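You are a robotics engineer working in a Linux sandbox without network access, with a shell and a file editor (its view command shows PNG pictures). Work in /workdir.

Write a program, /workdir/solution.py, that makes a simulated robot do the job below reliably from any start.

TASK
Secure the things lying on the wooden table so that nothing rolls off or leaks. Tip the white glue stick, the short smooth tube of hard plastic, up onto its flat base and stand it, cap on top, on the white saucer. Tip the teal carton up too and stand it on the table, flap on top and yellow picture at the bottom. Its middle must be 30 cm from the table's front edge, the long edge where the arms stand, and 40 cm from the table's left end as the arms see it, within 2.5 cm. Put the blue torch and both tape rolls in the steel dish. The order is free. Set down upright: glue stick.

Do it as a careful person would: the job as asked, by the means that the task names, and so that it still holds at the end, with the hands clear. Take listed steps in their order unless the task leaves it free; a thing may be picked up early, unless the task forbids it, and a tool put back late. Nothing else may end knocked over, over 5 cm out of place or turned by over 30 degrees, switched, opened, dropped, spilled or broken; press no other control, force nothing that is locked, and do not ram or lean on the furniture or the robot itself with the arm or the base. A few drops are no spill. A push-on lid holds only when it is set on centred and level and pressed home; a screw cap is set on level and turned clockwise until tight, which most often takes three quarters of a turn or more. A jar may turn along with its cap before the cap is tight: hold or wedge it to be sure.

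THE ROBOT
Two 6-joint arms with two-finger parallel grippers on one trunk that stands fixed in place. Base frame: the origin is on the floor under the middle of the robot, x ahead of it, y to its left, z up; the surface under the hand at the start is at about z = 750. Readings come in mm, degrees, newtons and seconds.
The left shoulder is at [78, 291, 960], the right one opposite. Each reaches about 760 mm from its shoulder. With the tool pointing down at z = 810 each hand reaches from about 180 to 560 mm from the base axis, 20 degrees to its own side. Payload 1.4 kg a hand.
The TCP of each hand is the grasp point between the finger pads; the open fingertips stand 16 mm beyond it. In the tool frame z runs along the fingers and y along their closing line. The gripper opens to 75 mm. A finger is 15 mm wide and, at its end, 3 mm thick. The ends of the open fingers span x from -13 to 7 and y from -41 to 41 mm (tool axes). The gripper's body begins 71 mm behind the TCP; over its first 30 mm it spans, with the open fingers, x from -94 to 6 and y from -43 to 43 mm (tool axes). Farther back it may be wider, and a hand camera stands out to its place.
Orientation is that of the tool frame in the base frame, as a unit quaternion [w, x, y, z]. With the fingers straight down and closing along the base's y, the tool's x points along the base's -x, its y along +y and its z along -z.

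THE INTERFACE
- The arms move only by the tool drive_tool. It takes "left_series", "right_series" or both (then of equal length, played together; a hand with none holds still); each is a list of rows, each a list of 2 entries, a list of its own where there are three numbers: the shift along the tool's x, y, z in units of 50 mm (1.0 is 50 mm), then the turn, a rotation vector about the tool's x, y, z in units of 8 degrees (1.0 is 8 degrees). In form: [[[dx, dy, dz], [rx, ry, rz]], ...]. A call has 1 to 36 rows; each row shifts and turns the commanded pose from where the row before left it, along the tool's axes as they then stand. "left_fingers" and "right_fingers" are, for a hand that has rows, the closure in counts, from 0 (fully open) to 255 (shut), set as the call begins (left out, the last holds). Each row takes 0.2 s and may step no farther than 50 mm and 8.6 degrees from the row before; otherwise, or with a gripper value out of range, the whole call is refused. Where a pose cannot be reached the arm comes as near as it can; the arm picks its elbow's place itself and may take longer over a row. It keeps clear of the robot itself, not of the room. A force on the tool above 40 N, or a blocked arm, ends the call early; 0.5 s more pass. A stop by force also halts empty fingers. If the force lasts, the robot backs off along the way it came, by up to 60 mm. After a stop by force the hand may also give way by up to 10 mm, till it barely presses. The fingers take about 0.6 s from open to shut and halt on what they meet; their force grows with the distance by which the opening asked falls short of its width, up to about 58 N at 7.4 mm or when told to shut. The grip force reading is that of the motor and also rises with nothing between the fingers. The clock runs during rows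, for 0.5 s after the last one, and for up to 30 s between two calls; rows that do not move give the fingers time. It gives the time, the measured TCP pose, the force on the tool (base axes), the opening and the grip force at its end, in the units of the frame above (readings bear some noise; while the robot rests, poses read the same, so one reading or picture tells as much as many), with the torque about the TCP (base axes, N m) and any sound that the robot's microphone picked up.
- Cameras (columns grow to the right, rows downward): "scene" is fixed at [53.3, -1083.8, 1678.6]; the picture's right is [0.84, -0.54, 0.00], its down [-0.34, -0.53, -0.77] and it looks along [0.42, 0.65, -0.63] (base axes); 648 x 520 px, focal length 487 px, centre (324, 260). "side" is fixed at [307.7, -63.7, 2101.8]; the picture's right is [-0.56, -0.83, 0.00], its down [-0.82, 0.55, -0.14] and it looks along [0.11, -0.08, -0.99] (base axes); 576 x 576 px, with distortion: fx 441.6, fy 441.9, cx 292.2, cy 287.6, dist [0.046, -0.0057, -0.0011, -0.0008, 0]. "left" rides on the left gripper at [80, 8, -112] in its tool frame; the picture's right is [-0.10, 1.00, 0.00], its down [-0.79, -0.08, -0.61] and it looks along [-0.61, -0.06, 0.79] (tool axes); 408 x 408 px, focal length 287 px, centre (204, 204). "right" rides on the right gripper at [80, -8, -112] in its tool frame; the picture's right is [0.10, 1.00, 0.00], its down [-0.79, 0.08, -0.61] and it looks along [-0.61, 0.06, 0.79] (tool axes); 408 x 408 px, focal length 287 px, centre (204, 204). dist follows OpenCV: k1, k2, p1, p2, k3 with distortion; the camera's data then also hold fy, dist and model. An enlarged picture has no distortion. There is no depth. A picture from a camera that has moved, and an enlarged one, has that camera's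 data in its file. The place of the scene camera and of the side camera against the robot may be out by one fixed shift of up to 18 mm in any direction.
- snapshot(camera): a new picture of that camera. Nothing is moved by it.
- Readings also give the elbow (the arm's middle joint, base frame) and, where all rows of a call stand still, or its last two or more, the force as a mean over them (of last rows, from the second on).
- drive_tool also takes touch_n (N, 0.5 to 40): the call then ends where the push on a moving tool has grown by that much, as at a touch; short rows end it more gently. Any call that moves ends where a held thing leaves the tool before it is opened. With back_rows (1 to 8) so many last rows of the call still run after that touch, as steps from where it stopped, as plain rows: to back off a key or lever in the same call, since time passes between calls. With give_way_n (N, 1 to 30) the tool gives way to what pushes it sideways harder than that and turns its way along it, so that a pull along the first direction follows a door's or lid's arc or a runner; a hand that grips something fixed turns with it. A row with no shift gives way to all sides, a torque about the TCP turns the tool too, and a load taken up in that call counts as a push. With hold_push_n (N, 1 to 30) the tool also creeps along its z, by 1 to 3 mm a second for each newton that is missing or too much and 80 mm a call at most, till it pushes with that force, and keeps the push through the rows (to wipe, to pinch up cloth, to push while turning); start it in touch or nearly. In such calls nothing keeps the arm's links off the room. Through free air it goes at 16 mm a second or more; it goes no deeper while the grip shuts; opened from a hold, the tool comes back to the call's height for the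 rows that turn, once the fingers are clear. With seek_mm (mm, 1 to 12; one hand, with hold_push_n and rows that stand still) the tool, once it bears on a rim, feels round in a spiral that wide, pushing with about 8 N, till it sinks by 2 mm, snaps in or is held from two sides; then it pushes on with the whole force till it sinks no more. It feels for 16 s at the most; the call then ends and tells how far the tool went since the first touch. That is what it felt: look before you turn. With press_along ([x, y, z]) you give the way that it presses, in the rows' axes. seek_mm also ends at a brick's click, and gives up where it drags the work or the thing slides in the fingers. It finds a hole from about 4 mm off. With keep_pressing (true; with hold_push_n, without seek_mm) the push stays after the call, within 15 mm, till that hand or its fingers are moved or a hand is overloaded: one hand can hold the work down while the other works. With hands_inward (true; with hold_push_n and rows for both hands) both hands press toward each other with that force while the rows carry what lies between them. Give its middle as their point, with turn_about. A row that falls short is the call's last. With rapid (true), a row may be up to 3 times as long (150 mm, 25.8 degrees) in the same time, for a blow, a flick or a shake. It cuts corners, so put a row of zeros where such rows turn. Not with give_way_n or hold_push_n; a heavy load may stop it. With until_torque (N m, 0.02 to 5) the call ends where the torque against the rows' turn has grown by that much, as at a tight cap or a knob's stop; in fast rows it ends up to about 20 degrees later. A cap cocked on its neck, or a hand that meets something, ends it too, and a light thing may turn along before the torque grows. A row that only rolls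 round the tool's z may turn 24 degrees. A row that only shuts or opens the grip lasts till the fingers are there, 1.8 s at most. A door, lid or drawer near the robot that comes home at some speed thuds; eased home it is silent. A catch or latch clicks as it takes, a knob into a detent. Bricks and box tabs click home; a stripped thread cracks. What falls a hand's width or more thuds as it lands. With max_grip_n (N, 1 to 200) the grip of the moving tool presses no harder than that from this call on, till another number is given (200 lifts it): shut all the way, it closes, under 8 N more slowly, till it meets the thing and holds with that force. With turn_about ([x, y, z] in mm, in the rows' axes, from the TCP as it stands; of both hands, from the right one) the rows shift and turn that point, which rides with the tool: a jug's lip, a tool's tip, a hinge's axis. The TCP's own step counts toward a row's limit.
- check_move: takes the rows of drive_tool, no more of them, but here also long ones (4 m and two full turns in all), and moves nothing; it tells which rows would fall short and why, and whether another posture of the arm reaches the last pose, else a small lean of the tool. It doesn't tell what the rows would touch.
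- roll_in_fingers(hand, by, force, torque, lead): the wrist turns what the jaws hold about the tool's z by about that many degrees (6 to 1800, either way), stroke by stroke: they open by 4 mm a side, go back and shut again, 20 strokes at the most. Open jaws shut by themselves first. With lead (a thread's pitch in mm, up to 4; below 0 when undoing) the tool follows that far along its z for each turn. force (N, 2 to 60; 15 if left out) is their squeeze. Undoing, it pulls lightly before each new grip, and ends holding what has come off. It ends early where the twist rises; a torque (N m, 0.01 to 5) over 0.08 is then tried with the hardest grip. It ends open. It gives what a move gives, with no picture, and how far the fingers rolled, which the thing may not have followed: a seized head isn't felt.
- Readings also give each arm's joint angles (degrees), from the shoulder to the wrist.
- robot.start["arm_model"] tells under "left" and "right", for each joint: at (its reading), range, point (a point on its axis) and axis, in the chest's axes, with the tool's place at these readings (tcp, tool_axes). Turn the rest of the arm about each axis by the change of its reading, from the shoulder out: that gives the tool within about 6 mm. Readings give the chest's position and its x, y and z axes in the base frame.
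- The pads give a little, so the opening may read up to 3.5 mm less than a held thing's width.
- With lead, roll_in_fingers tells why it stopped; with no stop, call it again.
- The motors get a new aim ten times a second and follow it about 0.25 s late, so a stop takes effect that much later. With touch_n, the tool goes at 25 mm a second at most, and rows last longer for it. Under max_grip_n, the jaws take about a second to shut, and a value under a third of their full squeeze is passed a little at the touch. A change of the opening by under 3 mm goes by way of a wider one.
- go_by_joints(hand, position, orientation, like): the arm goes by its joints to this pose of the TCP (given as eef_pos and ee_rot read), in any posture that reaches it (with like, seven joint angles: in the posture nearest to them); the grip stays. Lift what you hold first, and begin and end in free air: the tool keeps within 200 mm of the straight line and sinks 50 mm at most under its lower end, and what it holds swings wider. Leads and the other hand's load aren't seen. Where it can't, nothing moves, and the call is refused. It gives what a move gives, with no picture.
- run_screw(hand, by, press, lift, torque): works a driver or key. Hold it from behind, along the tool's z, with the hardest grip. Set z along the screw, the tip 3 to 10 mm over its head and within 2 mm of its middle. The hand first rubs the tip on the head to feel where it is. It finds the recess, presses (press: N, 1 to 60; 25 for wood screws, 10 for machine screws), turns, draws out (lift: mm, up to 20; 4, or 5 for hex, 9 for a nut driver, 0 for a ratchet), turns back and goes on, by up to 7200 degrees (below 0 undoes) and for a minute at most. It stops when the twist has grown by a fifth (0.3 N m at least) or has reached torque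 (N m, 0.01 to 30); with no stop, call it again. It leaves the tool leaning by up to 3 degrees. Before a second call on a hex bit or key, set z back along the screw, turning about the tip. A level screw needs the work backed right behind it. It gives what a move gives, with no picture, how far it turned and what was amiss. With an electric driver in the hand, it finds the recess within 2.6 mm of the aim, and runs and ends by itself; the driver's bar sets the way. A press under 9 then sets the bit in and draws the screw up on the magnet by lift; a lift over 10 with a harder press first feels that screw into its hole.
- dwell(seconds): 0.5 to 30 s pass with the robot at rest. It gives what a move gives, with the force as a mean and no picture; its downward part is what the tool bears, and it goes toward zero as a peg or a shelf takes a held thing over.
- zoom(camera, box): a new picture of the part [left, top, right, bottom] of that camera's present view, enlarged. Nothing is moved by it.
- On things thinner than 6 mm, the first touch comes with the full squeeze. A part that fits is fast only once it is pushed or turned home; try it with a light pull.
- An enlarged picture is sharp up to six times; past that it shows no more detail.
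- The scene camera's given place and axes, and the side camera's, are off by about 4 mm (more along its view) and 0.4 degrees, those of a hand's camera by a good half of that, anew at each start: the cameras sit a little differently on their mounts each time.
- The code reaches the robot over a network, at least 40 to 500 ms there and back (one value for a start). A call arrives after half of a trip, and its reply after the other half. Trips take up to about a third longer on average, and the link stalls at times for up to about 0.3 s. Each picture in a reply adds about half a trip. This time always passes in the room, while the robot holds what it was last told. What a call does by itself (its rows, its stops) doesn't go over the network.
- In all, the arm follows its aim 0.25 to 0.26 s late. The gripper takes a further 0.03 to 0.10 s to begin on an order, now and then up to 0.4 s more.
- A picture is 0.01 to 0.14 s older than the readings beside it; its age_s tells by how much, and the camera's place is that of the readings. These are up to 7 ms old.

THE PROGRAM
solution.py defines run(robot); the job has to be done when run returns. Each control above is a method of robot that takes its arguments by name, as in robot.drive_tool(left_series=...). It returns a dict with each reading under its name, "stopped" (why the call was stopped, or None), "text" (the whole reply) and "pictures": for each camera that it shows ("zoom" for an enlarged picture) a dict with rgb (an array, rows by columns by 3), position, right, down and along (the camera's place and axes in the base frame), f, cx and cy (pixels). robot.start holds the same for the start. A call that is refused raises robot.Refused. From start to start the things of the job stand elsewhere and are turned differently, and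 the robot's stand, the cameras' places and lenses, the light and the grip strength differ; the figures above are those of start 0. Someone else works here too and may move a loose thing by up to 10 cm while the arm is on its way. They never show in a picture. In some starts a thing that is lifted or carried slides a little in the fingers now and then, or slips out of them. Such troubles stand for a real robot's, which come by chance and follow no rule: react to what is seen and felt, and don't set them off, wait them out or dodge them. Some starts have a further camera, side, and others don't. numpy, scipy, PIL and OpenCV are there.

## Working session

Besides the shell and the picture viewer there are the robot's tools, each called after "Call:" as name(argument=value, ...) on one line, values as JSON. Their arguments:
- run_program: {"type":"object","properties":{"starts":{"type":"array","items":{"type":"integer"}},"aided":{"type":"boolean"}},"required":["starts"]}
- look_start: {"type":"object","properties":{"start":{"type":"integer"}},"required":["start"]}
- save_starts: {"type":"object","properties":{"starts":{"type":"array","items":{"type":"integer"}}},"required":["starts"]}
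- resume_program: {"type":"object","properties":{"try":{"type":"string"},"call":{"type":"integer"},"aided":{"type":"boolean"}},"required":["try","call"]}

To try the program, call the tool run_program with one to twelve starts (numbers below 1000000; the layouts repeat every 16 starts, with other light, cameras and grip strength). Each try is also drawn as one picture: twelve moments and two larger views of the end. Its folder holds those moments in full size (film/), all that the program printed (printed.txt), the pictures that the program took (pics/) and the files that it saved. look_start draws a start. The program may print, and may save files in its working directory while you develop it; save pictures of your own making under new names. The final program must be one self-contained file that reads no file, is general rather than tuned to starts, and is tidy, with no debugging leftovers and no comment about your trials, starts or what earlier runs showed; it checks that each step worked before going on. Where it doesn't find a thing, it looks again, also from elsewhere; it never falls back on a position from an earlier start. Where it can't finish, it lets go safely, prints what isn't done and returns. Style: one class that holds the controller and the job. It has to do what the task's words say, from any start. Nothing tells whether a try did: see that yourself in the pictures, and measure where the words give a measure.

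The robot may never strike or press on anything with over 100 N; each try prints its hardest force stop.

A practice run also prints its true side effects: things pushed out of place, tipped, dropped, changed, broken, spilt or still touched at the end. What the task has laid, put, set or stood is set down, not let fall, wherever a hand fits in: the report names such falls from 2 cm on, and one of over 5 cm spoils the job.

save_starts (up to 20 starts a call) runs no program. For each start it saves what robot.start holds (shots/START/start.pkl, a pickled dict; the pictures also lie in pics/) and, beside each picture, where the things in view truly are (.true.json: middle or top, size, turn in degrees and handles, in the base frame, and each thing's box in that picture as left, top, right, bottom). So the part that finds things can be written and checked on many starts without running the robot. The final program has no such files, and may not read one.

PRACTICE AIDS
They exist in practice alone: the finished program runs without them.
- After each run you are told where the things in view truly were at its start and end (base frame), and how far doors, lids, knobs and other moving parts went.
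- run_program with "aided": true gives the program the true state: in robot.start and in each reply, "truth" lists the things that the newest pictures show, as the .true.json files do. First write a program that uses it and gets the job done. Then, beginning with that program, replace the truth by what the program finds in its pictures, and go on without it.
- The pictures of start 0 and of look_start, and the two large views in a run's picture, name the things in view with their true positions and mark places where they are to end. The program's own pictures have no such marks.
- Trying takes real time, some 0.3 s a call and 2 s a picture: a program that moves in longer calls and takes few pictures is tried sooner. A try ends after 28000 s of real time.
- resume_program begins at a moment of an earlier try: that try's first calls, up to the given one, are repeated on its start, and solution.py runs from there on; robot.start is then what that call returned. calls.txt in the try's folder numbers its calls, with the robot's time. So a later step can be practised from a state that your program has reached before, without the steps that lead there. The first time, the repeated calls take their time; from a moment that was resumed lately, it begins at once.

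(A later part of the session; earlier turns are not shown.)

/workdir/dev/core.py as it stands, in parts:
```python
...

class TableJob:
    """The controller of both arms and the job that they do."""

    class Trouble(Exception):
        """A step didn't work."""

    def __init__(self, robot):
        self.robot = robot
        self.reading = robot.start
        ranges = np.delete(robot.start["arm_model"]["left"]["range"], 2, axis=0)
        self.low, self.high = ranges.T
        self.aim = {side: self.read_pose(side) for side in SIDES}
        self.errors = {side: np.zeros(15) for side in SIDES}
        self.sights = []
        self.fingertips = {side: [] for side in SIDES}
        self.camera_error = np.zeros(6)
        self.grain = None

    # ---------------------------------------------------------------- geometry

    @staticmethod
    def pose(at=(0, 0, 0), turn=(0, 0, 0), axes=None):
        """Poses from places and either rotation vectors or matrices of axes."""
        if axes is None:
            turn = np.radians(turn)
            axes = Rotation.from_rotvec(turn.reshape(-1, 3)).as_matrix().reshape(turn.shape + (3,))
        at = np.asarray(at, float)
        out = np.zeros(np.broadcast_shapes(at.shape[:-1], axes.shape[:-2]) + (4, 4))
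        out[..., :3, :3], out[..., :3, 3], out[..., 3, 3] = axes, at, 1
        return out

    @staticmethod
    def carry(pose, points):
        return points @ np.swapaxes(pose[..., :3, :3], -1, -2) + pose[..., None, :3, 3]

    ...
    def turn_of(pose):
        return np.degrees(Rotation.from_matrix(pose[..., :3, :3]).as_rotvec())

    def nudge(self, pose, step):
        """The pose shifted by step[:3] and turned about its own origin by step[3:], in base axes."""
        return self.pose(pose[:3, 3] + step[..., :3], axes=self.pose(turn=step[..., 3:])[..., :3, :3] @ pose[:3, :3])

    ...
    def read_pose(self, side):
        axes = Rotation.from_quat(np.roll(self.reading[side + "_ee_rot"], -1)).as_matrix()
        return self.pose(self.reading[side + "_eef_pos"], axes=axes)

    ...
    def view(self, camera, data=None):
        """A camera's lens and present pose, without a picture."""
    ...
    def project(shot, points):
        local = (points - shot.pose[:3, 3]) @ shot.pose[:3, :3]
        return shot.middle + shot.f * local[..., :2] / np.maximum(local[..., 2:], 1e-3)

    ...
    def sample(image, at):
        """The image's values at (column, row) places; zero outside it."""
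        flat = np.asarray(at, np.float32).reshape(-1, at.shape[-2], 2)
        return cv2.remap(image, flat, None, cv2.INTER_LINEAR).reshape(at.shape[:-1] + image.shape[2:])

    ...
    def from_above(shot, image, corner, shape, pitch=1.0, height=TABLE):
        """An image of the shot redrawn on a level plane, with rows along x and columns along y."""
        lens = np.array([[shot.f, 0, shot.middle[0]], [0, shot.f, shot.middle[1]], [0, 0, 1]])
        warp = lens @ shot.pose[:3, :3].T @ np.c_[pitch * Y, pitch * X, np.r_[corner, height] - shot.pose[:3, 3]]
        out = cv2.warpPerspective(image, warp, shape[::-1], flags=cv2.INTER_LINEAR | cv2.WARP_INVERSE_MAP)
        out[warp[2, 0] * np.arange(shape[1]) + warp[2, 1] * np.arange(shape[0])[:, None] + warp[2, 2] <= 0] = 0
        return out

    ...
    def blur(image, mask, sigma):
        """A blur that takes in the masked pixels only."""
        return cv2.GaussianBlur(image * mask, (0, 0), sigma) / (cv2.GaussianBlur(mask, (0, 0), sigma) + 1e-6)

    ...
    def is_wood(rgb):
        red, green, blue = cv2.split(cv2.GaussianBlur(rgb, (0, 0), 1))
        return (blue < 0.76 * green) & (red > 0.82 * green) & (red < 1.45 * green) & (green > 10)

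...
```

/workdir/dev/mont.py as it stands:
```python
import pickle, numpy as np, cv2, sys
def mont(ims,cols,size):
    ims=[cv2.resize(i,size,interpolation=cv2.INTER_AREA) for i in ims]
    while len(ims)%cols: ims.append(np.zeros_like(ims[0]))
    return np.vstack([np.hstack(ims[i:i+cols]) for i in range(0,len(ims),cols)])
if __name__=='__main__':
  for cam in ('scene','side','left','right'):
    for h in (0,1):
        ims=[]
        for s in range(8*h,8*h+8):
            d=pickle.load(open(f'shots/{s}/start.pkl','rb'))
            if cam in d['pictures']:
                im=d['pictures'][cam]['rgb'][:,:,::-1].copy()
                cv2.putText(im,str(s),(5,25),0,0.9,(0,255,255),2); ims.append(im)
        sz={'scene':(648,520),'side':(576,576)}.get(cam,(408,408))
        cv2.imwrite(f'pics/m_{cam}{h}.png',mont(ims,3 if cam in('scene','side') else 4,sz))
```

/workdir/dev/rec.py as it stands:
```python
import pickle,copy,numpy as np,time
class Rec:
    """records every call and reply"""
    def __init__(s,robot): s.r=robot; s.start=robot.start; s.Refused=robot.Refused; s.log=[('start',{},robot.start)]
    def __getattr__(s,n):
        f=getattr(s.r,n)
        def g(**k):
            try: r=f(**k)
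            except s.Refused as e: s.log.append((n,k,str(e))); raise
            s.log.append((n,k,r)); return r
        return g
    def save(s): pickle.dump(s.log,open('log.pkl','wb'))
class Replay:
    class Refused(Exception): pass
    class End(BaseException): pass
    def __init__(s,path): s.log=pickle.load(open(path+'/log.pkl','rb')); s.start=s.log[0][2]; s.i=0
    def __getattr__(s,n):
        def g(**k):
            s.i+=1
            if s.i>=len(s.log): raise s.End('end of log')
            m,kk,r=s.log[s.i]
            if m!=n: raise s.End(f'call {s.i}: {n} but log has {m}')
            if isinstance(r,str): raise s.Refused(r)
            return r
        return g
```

View /workdir/pics/t.png

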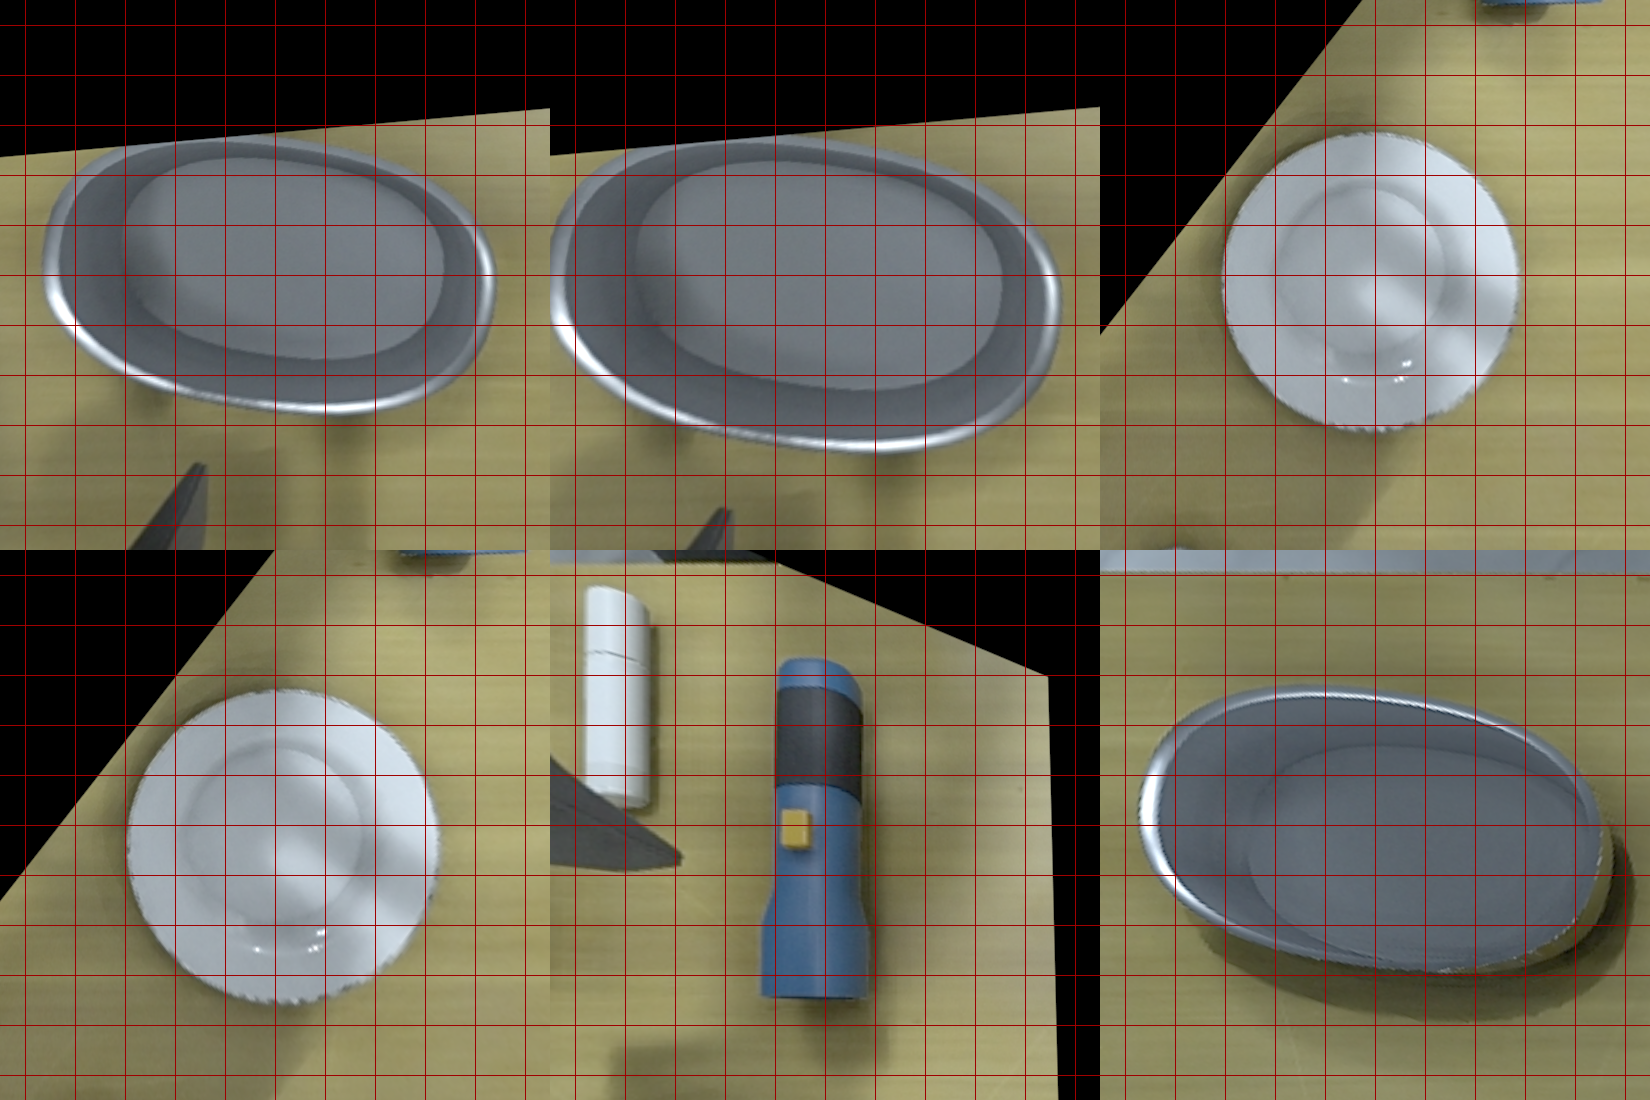

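```bash
cd /workdir; cat > dev/src/00_head.py <<'E'
"""Stand up the glue stick and the carton, and put the torch and the tape rolls in the dish.

The arms and the scene camera are first calibrated against each other on the grain of the table.
Then each thing is found by its outline, moved along a planned route, and looked at again.
Lengths are in mm and angles in degrees.  A pose is a 4 x 4 matrix in the base frame.
"""
from itertools import product
from types import SimpleNamespace

import cv2
import numpy as np
from scipy.optimize import least_squares
from scipy.spatial.transform import Rotation

X, Y, Z = np.eye(3)
TABLE, TABLE_THICKNESS = 750.0, 20.0
CARTON_FROM_FRONT, CARTON_FROM_LEFT = 300.0, 400.0

# The arms: link lengths, each hand camera's place and axes in the tool frame, and the joints' friction.
SIDES = {"left": 1, "right": -1}
UPPER_ARM, FOREARM, ELBOW_KINK = 264.0, 252.24, 13.76
WRIST, HAND, HAND_OFFSET = 74.0, 166.3, 44.0
CAMERA_AT, CAMERA_RIGHT, CAMERA_ALONG = (79.6, 7.7, -111.3), (-0.0974, 0.9952, 0.0), (-0.6091, -0.0596, 0.7909)
FINGERTIPS = np.array([[6.3, -39, 16], [6.3, 39, 16]])
OPENING = 75.0
FRICTION = np.array([0.2, 0.6, 0.35, 0.28, 0.33, 0.28])
STAND_FRONT, STAND_TOP = 166.0, 864.0
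PARKED = np.array([-100.0, -25.0, 80.0, 80.0, 90.0, 0.0])
READY = np.array([-10.0, -5.0, 100.0, 80.0, 90.0, 0.0])

# Where the left hand looks from to calibrate itself (x, y, z, lean, heading); the right one mirrors it.
LOOKOUTS = ((380, 200, 930, 0, 0), (450, 240, 910, 0, -85), (400, 70, 910, 0, 35),
            (510, 60, 920, 28, -45), (500, 130, 910, 18, 55), (370, 150, 900, -12, -25))

# The part of the table's plane that is mapped: least x, least y, depth, width.
MAP = (150.0, -560.0, 660, 1040)

# The things, each with its z along its axis, towards the cap, flap or head.
#   rings: z and the two half widths of the outer shape; power: 2 for a round section, more for a square one
#   hollow: half widths and height over the table, from the rim in to the floor
#   colours: what its outline is filled with, the telling one first; bands: from z, to z, colour, least share
#   rests: turn about z, tilt of z from the vertical and height of the middle, for each way it can rest
#   repeat: the turn about z after which it is gripped the same; grips: where along z; squeeze: in N
SHAPES = {
    "glue stick": dict(rings=[(-40.8, 10, 10), (40.8, 10, 10)], colours=("pale",), bands=[(-38, 38, "pale", 0.9)],
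                       rests=[(0, 90, 10), (0, 0, 40.8)], repeat=15, grips=(6, -2), squeeze=20),
    "carton": dict(rings=[(-71, 29, 21), (71, 29, 21)], power=60, colours=("teal", "pale"),
                   bands=[(20, 68, "teal", 0.8), (-40, -15, "teal", 0.5), (-70, -48, "unteal", 0.55)],
                   rests=[(90, 90, 21), (0, 90, 29), (0, 0, 71), (0, 180, 71)], repeat=90, grips=(0, 14, 30), squeeze=25),
    "torch": dict(rings=[(-65, 14, 14), (20, 15, 15), (35, 18, 18), (65, 18, 18)], colours=("blue", "dark"),
                  bands=[(15, 60, "blue", 0.8), (-48, -18, "dark", 0.7)],
                  rests=[(0, 88, 17)], repeat=90, grips=(-19, -26), squeeze=30),
    "tape roll": dict(rings=[(-12.5, 18, 18), (12.5, 18, 18)], colours=("pink", "pale"), bands=[(-11, 11, "pink", 0.6)],
                      rests=[(0, 0, 12.5), (0, 90, 18)], repeat=15, grips=(0,), squeeze=15),
    "dish": dict(rings=[(35, 92, 54.5), (38, 91, 53.5)], power=2.3, colours=("grey", "blue", "pink"),
                 bands=[(37, 39, "unwood", 0.9)], rests=[(0, 0, 0)],
                 hollow=[(92, 54.5, 39), (84, 49, 30), (81, 48, 22), (78, 47, 14), (75.5, 46, 8), (73, 44.5, 4)]),
    "saucer": dict(rings=[(15.5, 60, 60), (17.5, 60, 60)], colours=("pale",), bands=[(17, 18, "pale", 0.95)],
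                   rests=[(0, 0, 0)], hollow=[(60, 60, 18), (44, 44, 14), (39, 39, 9), (34, 34, 5)]),
}

E
python3 - <<'E'
p='/workdir/dev/src/10_geo.py'; s=open(p).read()
a=s.index('class TableJob'); b=s.index('    # ---------------------------------------------------------------- geometry')
s='''
class TableJob:
    """The controller of both arms and the job that they do."""

    class Trouble(Exception):
        """A step didn't work."""

    def __init__(self, robot):
        self.robot = robot
        self.reading = robot.start
        ranges = np.delete(robot.start["arm_model"]["left"]["range"], 2, axis=0)
        self.low, self.high = ranges.T
        self.aim = {side: self.read_pose(side) for side in SIDES}
        self.bias = {side: np.zeros(6) for side in SIDES}
        self.errors = {side: np.zeros(15) for side in SIDES}
        self.fingertips = {side: [] for side in SIDES}
        self.sights = []
        self.camera_error = np.zeros(6)
        self.wood = {}
        self.grain = self.corner = self.clutter = self.overview = None
        self.things = [self.model(name) for name in ("dish", "saucer", "carton", "torch", "glue stick",
                                                     "tape roll", "tape roll")]
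        self.dish, self.saucer, self.carton, self.torch, self.stick, *self.rolls = self.things

'''+s[b:]
open(p,'w').write(s)
E
cat > dev/src/50_things.py <<'E'

    # ---------------------------------------------------------------- finding things

    @staticmethod
    def ring(power, count=32):
        """Points round a section of half widths 1."""
        angles = np.linspace(0, 2 * np.pi, count, endpoint=False)
        points = np.c_[np.cos(angles), np.sin(angles)]
        return points / (abs(points) ** power).sum(1, keepdims=True) ** (1 / power)

    def model(self, name):
        """A thing that is not yet found, with the corners of its shape and points and normals on its skin."""
        thing = SimpleNamespace(**{"name": name, "power": 2, "hollow": None, "pose": None, "match": 0, **SHAPES[name]})
        rings, section = np.array(thing.rings, float), self.ring(thing.power)
        thing.length, thing.half = np.ptp(rings[:, 0]), rings[:, 1:].max(0)
        thing.corners = np.vstack([np.c_[section * ring[1:], np.full(32, ring[0])] for ring in rings])
        section = section[::2]
        outward = np.sign(section) * abs(section) ** (thing.power - 1)
        outward = np.c_[outward / np.linalg.norm(outward, axis=1, keepdims=True), np.zeros(16)]
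        skin = [(section * [np.interp(z, rings[:, 0], half) for half in rings.T[1:]], z, outward)
                for z in np.linspace(rings[0, 0], rings[-1, 0], int(thing.length / 11) + 2)]
        skin += [(section * ring[1:] * share, ring[0], np.tile(way * Z, (16, 1)))
                 for ring, way in ((rings[0], -1), (rings[-1], 1)) for share in (0.35, 0.75)]
        thing.skin = np.vstack([np.c_[across, np.full(16, z)] for across, z, _ in skin])
        thing.normals = np.vstack([normals for _, _, normals in skin])
        thing.rests = [self.pose(height * Z, tilt * Y) @ self.pose(turn=spin * Z) for spin, tilt, height in thing.rests]
        return thing

    def colours(self, shot):
        """Masks of the picture's colours, judged against the wood so that the light doesn't matter."""
        if not hasattr(shot, "masks"):
            wood = shot.rgb[self.is_wood(shot.rgb)]
            if len(wood) > 3000 or shot.camera not in self.wood:
                self.wood[shot.camera] = np.median(wood, 0) if len(wood) else np.array([67, 64, 36])
            rgb = (cv2.GaussianBlur(shot.rgb, (0, 0), 0.7) + 0.5) / self.wood[shot.camera]
            red, light, blue = rgb[..., 0] / rgb[..., 1], rgb[..., 1], rgb[..., 2] / rgb[..., 1]
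            seen = cv2.erode(np.uint8(shot.rgb.any(-1)), np.ones((3, 3))) > 0
            masks = {"pink": (red > 1.14) & (blue > 1.05), "blue": (red < 0.76) & (blue > 2.3)}
            masks["teal"] = (red < 0.74) & ~masks["blue"]
            coloured = masks["pink"] | masks["blue"] | masks["teal"]
            masks["grey"] = (blue > 1.42) & ~coloured
            masks.update(pale=masks["grey"] & (light > 0.55), dark=(blue > 1.3) & (light < 0.75) & ~coloured,
                         unwood=masks["grey"] | coloured, unteal=~masks["teal"], seen=seen)
            shot.masks = {name: np.float32(mask & seen) for name, mask in masks.items()}
            shot.light = np.float32(np.log(light))
        return shot.masks

    def canvas(self, shot, thing):
        """Layers that tell where a picture has the thing's colours, how bright it is, and where it ends."""
        masks = self.colours(shot)
        return cv2.merge([np.max([masks[name] for name in thing.colours], 0), shot.light, masks["seen"]])

    def outline(self, shot, thing, pose, count):
        """Points on the thing's outline as the camera sees it, and the outward direction at each."""
        corners = self.carry(pose, thing.corners)
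        spots = self.project(shot, corners)
        order = cv2.convexHull(np.float32(spots), returnPoints=False)[:, 0]
        order = np.r_[order, order[0]]
        run = np.r_[0, np.cumsum(np.linalg.norm(np.diff(spots[order], axis=0), axis=1))]
        marks = (np.arange(count) + 0.5) / count * run[-1]
        index = np.searchsorted(run, marks) - 1
        first, edge = corners[order[index]], np.diff(corners[order], axis=0)[index]
        points = first + edge * ((marks - run[index]) / np.diff(run)[index])[:, None]
        outward = np.cross(edge, points - shot.pose[:3, 3])
        outward *= np.sign((outward * (points - corners.mean(0))).sum(1, keepdims=True))
        return points, outward / np.linalg.norm(outward, axis=1, keepdims=True)

    def matches(self, shot, canvas, thing, pose, shifts, gap, count=48):
        """How well outline and colour bands match the picture, from 0 to 1, for the pose under each shift."""
        def under(image, points):
            return self.sample(image, self.project(shot, shifts[:, None] + points))

        points, outward = self.outline(shot, thing, pose, count)
        depth = gap * np.resize([1, 0.4], count)[:, None] * outward
        inner, outer = under(canvas, points - depth), under(canvas, points + depth)
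        edge = np.maximum(1 - outer[..., 0], 0.5 * np.minimum(1, abs(inner[..., 1] - outer[..., 1]) / 0.3))
        match = (inner[..., 0] * edge * outer[..., 2]).sum(1) / np.maximum(outer[..., 2].sum(1), 0.7 * count)
        toward = (shot.pose[:3, 3] - pose[:3, 3]) @ pose[:3, :3]
        for low, high, colour, share in thing.bands:
            band = (thing.skin[:, 2] > low) & (thing.skin[:, 2] < high)
            facing = thing.normals[band] @ toward
            points = self.carry(pose, thing.skin[band][facing >= facing.max() - 0.3 * abs(facing.max())])
            seen = under(shot.masks["seen"], points).sum(1)
            match *= 0.4 + 0.6 * np.minimum(1, (under(shot.masks[colour], points).sum(1) + 1) / (share * seen + 1))
        return match

    def refine(self, shot, thing, pose, steps=(3, 1.5, 0.7), axes=np.eye(3)):
        """The best match near a pose, shifted along the first two axes and turned about the third."""
        canvas = self.canvas(shot, thing)
        grid = np.array(list(product(range(-3, 4), repeat=2))) @ axes[:, :2].T
        reach = np.linalg.norm(np.cross(thing.corners @ pose[:3, :3].T, axes[:, 2]), axis=1).max()
        turns = [0] if thing.power == 2 and abs(pose[:3, 2] @ axes[:, 2]) > 0.95 else range(-3, 4)
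        for step in steps:
            trials = np.outer(turns, axes[:, 2]) * np.degrees(step / reach)
            found = np.array([self.matches(shot, canvas, thing, self.nudge(pose, np.r_[0, 0, 0, turn]),
                                           grid * step, 1 + 1.2 * step, 96) for turn in trials])
            weights = np.exp((found - found.max()) / 0.012)
            pose = self.nudge(pose, np.r_[weights.sum(0) @ grid * step, weights.sum(1) @ trials] / weights.sum())
        return pose, self.matches(shot, canvas, thing, pose, np.zeros((1, 3)), 3.5, 96)[0]

    def cap_first(self, shot, pose):
        """The glue stick's pose with z towards the seam of its cap, and how clearly the seam shows."""
        toward = (shot.pose[:3, 3] - pose[:3, 3]) @ pose[:3, :3]
        around = np.arctan2(toward[1], toward[0]) + np.radians(np.arange(-40, 41, 10))
        along = np.arange(-24, 24.1, 0.25)
        points = 10 * np.c_[np.cos(around), np.sin(around), 0 * around][:, None] + along[:, None] * Z
        light = self.sample(np.log(shot.rgb.sum(-1) + 1), self.project(shot, self.carry(pose, points))).mean(0)
        dip = np.minimum(np.roll(light, 8), np.roll(light, -8)) - light
        ahead, behind = (dip[abs(along - seam) < 4.5].max() for seam in (14.8, -14.8))
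        return (pose if ahead >= behind else pose @ self.pose(turn=180 * Y)), abs(ahead - behind)

    def inside(self, vessel, points, margin=0.0):
        """Which points are over the dish or saucer, at least a margin in from its rim."""
        if vessel.pose is None:
            return np.zeros(points.shape[:-1], bool)
        local = (points - vessel.pose[:3, 3]) @ vessel.pose[:3, :2]
        return (abs(local / (vessel.half - margin)) ** vessel.power).sum(-1) < 1

    def floor(self, points):
        """The height of what a thing would rest on there."""
        return TABLE + sum(vessel.hollow[-1][2] * self.inside(vessel, points, 8) for vessel in (self.dish, self.saucer))

    def on_table(self, points):
        """How far points are in from the table's front edge and left end, whichever is less."""
        return (((points - self.corner[:3, 3]) @ self.corner[:3, :2]) * [1, -1]).min(-1)

    def search(self, shot, thing, allowed=lambda points: True):
        """The best match of a thing that rests anywhere in the picture where it is allowed: pose and match."""
        canvas, size = self.canvas(shot, thing), max(thing.length, 2 * thing.half.max())
        pitch = np.clip(thing.half.min() / 2.5, 4, 9)
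        shape = (int(MAP[2] / pitch), int(MAP[3] / pitch))
        places = np.concatenate([np.moveaxis(np.indices(shape), 0, -1) * pitch + MAP[:2], np.full(shape + (1,), TABLE)], -1)
        places[..., 2] = TABLE if thing.hollow else self.floor(places)
        free = (self.on_table(places) > -10) & allowed(places)
        found = []
        for rest in thing.rests:
            middle = TABLE + self.carry(rest, thing.corners)[:, 2].mean()
            telling, filled = (self.from_above(shot, np.ascontiguousarray(layer), MAP[:2], shape, pitch, middle)
                               for layer in (shot.masks[thing.colours[0]], canvas[..., 0]))
            wide, narrow = int(size / 2 / pitch) | 1, int(2 * thing.half.min() / pitch) | 1
            seeds = places[free & (cv2.blur(telling, (wide, wide)) > 0.1) & (cv2.blur(filled, (narrow, narrow)) > 0.35)]
            cells = np.floor(seeds[:, :2] / (0.2 * np.linalg.norm(shot.pose[:3, 3] - seeds[:1]) + 30)) @ [1000, 1]
            upright = abs(rest[2, 2]) > 0.9
            span = 1 if upright and thing.power == 2 else 360 if len(thing.bands) > 1 and not upright else 180
            for cell in np.unique(cells):
                group = seeds[cells == cell]
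                for heading in np.arange(0, span, np.degrees(2.6 * pitch / size)):
                    pose = self.pose(group.mean(0), heading * Z) @ rest
                    fits = self.matches(shot, canvas, thing, pose, group - group.mean(0), 1.4 * pitch, 40)
                    found.append((fits.max(), self.pose(group[fits.argmax()], heading * Z) @ rest))
        tried, best = [], (None, 0.0)
        for _, pose in sorted(found, key=lambda item: -item[0]):
            if len(tried) < 5 and all(abs(pose - other)[:3, 3].max() > 15 or abs(pose - other)[:3, :3].max() > 0.5
                                      for other in tried):
                tried.append(pose)
                best = max(best, self.confirm(shot, thing, pose), key=lambda item: item[1])
        return best

    def confirm(self, shot, thing, pose):
        """Refine a resting thing's pose; only a tube with the seam of a cap counts as the glue stick."""
        pose, match = self.refine(shot, thing, pose)
        if thing is self.stick:
            pose, seam = self.cap_first(shot, pose)
            match *= np.clip(0.4 + seam / 0.05, 0, 1)
        return pose, match

    def find_corner(self, shot):
        """The table top's front left corner, as a pose with x along the left end and y along the front edge."""
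        masks = self.colours(shot)
        wood = self.from_above(shot, masks["seen"] - masks["unwood"], MAP[:2], MAP[2:]) > 0.5
        wood = cv2.morphologyEx(np.uint8(wood), cv2.MORPH_OPEN, np.ones((9, 9)))
        labels, sizes = cv2.connectedComponentsWithStats(wood)[1:3]
        top = labels == 1 + sizes[1:, cv2.CC_STAT_AREA].argmax()
        seen = self.from_above(shot, masks["seen"], MAP[:2], MAP[2:]) > 0.5
        edges = []
        for axis, cells in enumerate((np.c_[top.argmax(0), np.arange(MAP[3])][top.any(0)],
                                      np.c_[np.arange(MAP[2]), MAP[3] - 1 - top[:, ::-1].argmax(1)][top.any(1)])):
            outward = np.array([(-1, 0), (0, 1)][axis])
            cells = cells[seen[tuple(np.clip(cells + 6 * outward, 0, np.array(MAP[2:]) - 1).T)]]
            if len(cells) < 100:
                raise self.Trouble("the table's edges aren't seen")
            points, eye = cells + MAP[:2] + 0.5 * outward, shot.pose[:3, 3]
            if (eye[:2] - np.median(points, 0)) @ outward > 0:
                # From this side the outline is the lower edge of the board.
                points = points + (points - eye[:2]) * TABLE_THICKNESS / (eye[2] - TABLE)
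            edges.append(points)
        front, left = edges
        line = least_squares(lambda line: front[:, 0] - line[0] - line[1] * front[:, 1],
                             [np.median(front[:, 0]), 0], loss="cauchy").x
        frame = self.pose([line[0], 0, TABLE], -np.degrees(np.arctan(line[1])) * Z)
        self.corner = frame @ self.pose(np.median((left - frame[:2, 3]) @ frame[:2, 1]) * Y)

    def map_clutter(self, shot):
        """How high everything else on the table can be at most, from what it hides of the wood."""
        other = self.colours(shot)["unwood"].copy()
        for thing in self.things:
            if thing.pose is not None:
                spots = self.project(shot, self.carry(thing.pose, thing.corners))
                hull = cv2.convexHull(np.int32(spots))
                cv2.fillConvexPoly(other, hull, 0)
                cv2.polylines(other, [hull], True, 0, 17)
        shape = (MAP[2] // 2, MAP[3] // 2)
        places = np.concatenate([np.moveaxis(np.indices(shape), 0, -1) * 2.0 + MAP[:2], np.zeros(shape + (1,))], -1)
        solid = np.uint8((self.on_table(places) > 6) & (self.from_above(shot, other, MAP[:2], shape, 2, TABLE) > 0.5))
        solid = cv2.morphologyEx(solid, cv2.MORPH_OPEN, np.ones((4, 4))) > 0
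        self.clutter = np.zeros(shape, np.float32)
        for height in TABLE + np.arange(8, 130, 8):
            self.clutter[solid] = height
            solid &= self.from_above(shot, other, MAP[:2], shape, 2, height) > 0.5
E
cat > dev/viz.py <<'E'
import numpy as np,cv2
def draw(j,shot,things=None,gain=1.5):
    im=np.clip(shot.rgb[...,::-1]*gain,0,255).astype(np.uint8).copy()
    for t in things or j.things:
        if t.pose is None: continue
        P,_=j.outline(shot,t,t.pose,60)
        for p in j.project(shot,P): cv2.circle(im,tuple(np.int32(np.clip(p,-999,9999)*4)),4,(0,0,255),-1,shift=2)
        p=j.project(shot,j.carry(t.pose,t.corners[-32:].mean(0)[None]))[0]
        cv2.putText(im,'%.2f'%t.match,tuple(np.int32(np.clip(p,-999,9999))),0,.5,(0,255,0),1)
    return im
E
cd dev; cat src/*.py > core.py; cd ..; cat > dev/t20.py <<'E'
import sys; sys.path.insert(0,'dev')
from core import *
from rec import *
from mont import mont
from viz import draw
import time
np.set_printoptions(precision=1,suppress=True,linewidth=200)
R=Replay('runs/006_start37'); j=TableJob(R)
j.errors,j.camera_error,ov,i0,j.grain=pickle.load(open('runs/006_start37/cal.pkl','rb'))
j.find_corner(ov); print(j.corner[:3,3],j.turn_of(j.corner))
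for t in j.things:
    t0=time.time(); o=j.rolls[0].pose
    t.pose,t.match=j.search(ov,t,lambda P:np.linalg.norm(P-o[:3,3],axis=-1)>30 if o is not None else True)
    print(t.name,((t.pose[:3,3]-j.corner[:3,3])@j.corner[:3,:3])+[250,350,750],t.pose[:3,2],round(t.match,2),round(time.time()-t0,1))
j.map_clutter(ov)
ims=[]
for n,k,r in R.log:
    if n in('drive_tool','go_by_joints'): j.reading=r
    if n=='zoom' and k['camera'] in SIDES:
        s=j.view(k['camera'],r['pictures']['zoom']); s.rgb=r['pictures']['zoom']['rgb'].astype(np.float32); L=[]; txt=''
        for t in j.things:
            c=j.project(s,t.pose[None,:3,3])[0]
            if c.min()>10 and c.max()<400 and c[1]<330:
                p,m=j.confirm(s,t,t.pose); L.append(SimpleNamespace(**{**vars(t),'pose':p,'match':m})); txt+=f' {t.name[:5]}{(p-t.pose)[:2,3]}{m:.2f}'
        print(s.camera[0],txt); ims.append(draw(j,s,L))
cv2.imwrite('pics/t.png',np.hstack([mont([draw(j,ov),cv2.cvtColor(np.uint8(np.clip((j.clutter-740)*2,0,255)),cv2.COLOR_GRAY2BGR)],1,(612,612)),mont([ims[i] for i in(0,1,2,5,6,7,12,13,17)],3,(408,408))]))
E
python3 dev/t20.py
```

```text
[253.5 350.8 750. ] [ 0.   0.  -0.2]
dish [ 368.8 -259.9  750. ] [0. 0. 1.] 0.84 1.6
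saucer [547.9 141.4 750. ] [0. 0. 1.] 1.0 0.2
carton [403.4   0.5 771. ] [0. 1. 0.] 0.79 2.8
torch [371.3 204.8 767. ] [1. 0. 0.] 0.77 0.7
glue stick [312.4 118.2 760. ] [-1. -0.  0.] 0.99 3.8
tape roll [337.9 -61.  768. ] [0.6 0.8 0. ] 0.83 0.3
tape roll [281.1  45.1 768. ] [0.7 0.7 0. ] 0.82 0.4
l  sauce[-3.4 -0.2]0.79 carto[1.5 0.2]0.60 torch[ 0.7 -0.2]0.77
l  sauce[-1.   0.9]0.79 carto[1.7 0.7]0.61 torch[-0.1 -0.4]0.81 glue [ 1.  -0.2]0.94 tape [0. 0.]0.00 tape [5.4 2.5]0.32
l  sauce[-2.2 -3.8]0.99 carto[1.5 0.3]0.57 torch[-2.9 -1.7]0.54 glue [ 0.8 -0.1]0.98
l 
l  sauce[0. 0.]1.00
l  sauce[-3.6 -2.9]0.39 carto[ 4.6 -1.4]0.27 torch[-2.4 -1.3]0.81 glue [-0.9 -0.3]0.99 tape [-6.4 -2.8]0.72 tape [-3.  0.]0.82
r  dish[-0.9  1.1]0.85 tape [-3.8 -5.5]0.84
r  dish[-1.   2.3]0.78 carto[-0.   0.2]0.85 glue [-0.9  3.8]0.14 tape [ 3.6 -2.7]0.01 tape [0. 0.]0.00
r  dish[-0.   2.9]0.80 carto[ 0.6 -0.5]0.45
r  sauce[-1.  -5.8]0.91
r 
r  dish[0.1 3.7]0.77 carto[3.3 1.7]0.22 tape [-4.2 -3.9]0.77
l  sauce[-1.3 -2.5]0.86 carto[ 2.1 -7.9]0.68
l  sauce[-0.7 -2.2]0.72 carto[ 0.1 -0.3]0.80 glue [ 0.6 -0.6]1.00 tape [-1.7  2.7]0.21 tape [-1.3 -2.2]0.57
l  sauce[-1.  -1.2]0.76 torch[-0.2  0.5]0.76
l  sauce[-6.   0.5]0.82
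l  dish[ 0.4 -1.4]0.91 carto[0.8 0. ]0.83 tape [ 8.  11.6]0.51 tape [-0.4  1.9]0.51
l  dish[-2.8  0.7]0.38 sauce[-0.8 -2.3]0.90 carto[ 0.6 -0.6]0.65 tape [0.9 5.5]0.63 tape [-0.5 -1.5]0.76
l  dish[ 2.7 -1.4]0.87 sauce[-0.7 -0.6]1.00 carto[ 1.9 -0.4]0.76 tape [3.7 3. ]0.55
l  sauce[-13.   -5.7]0.53
```

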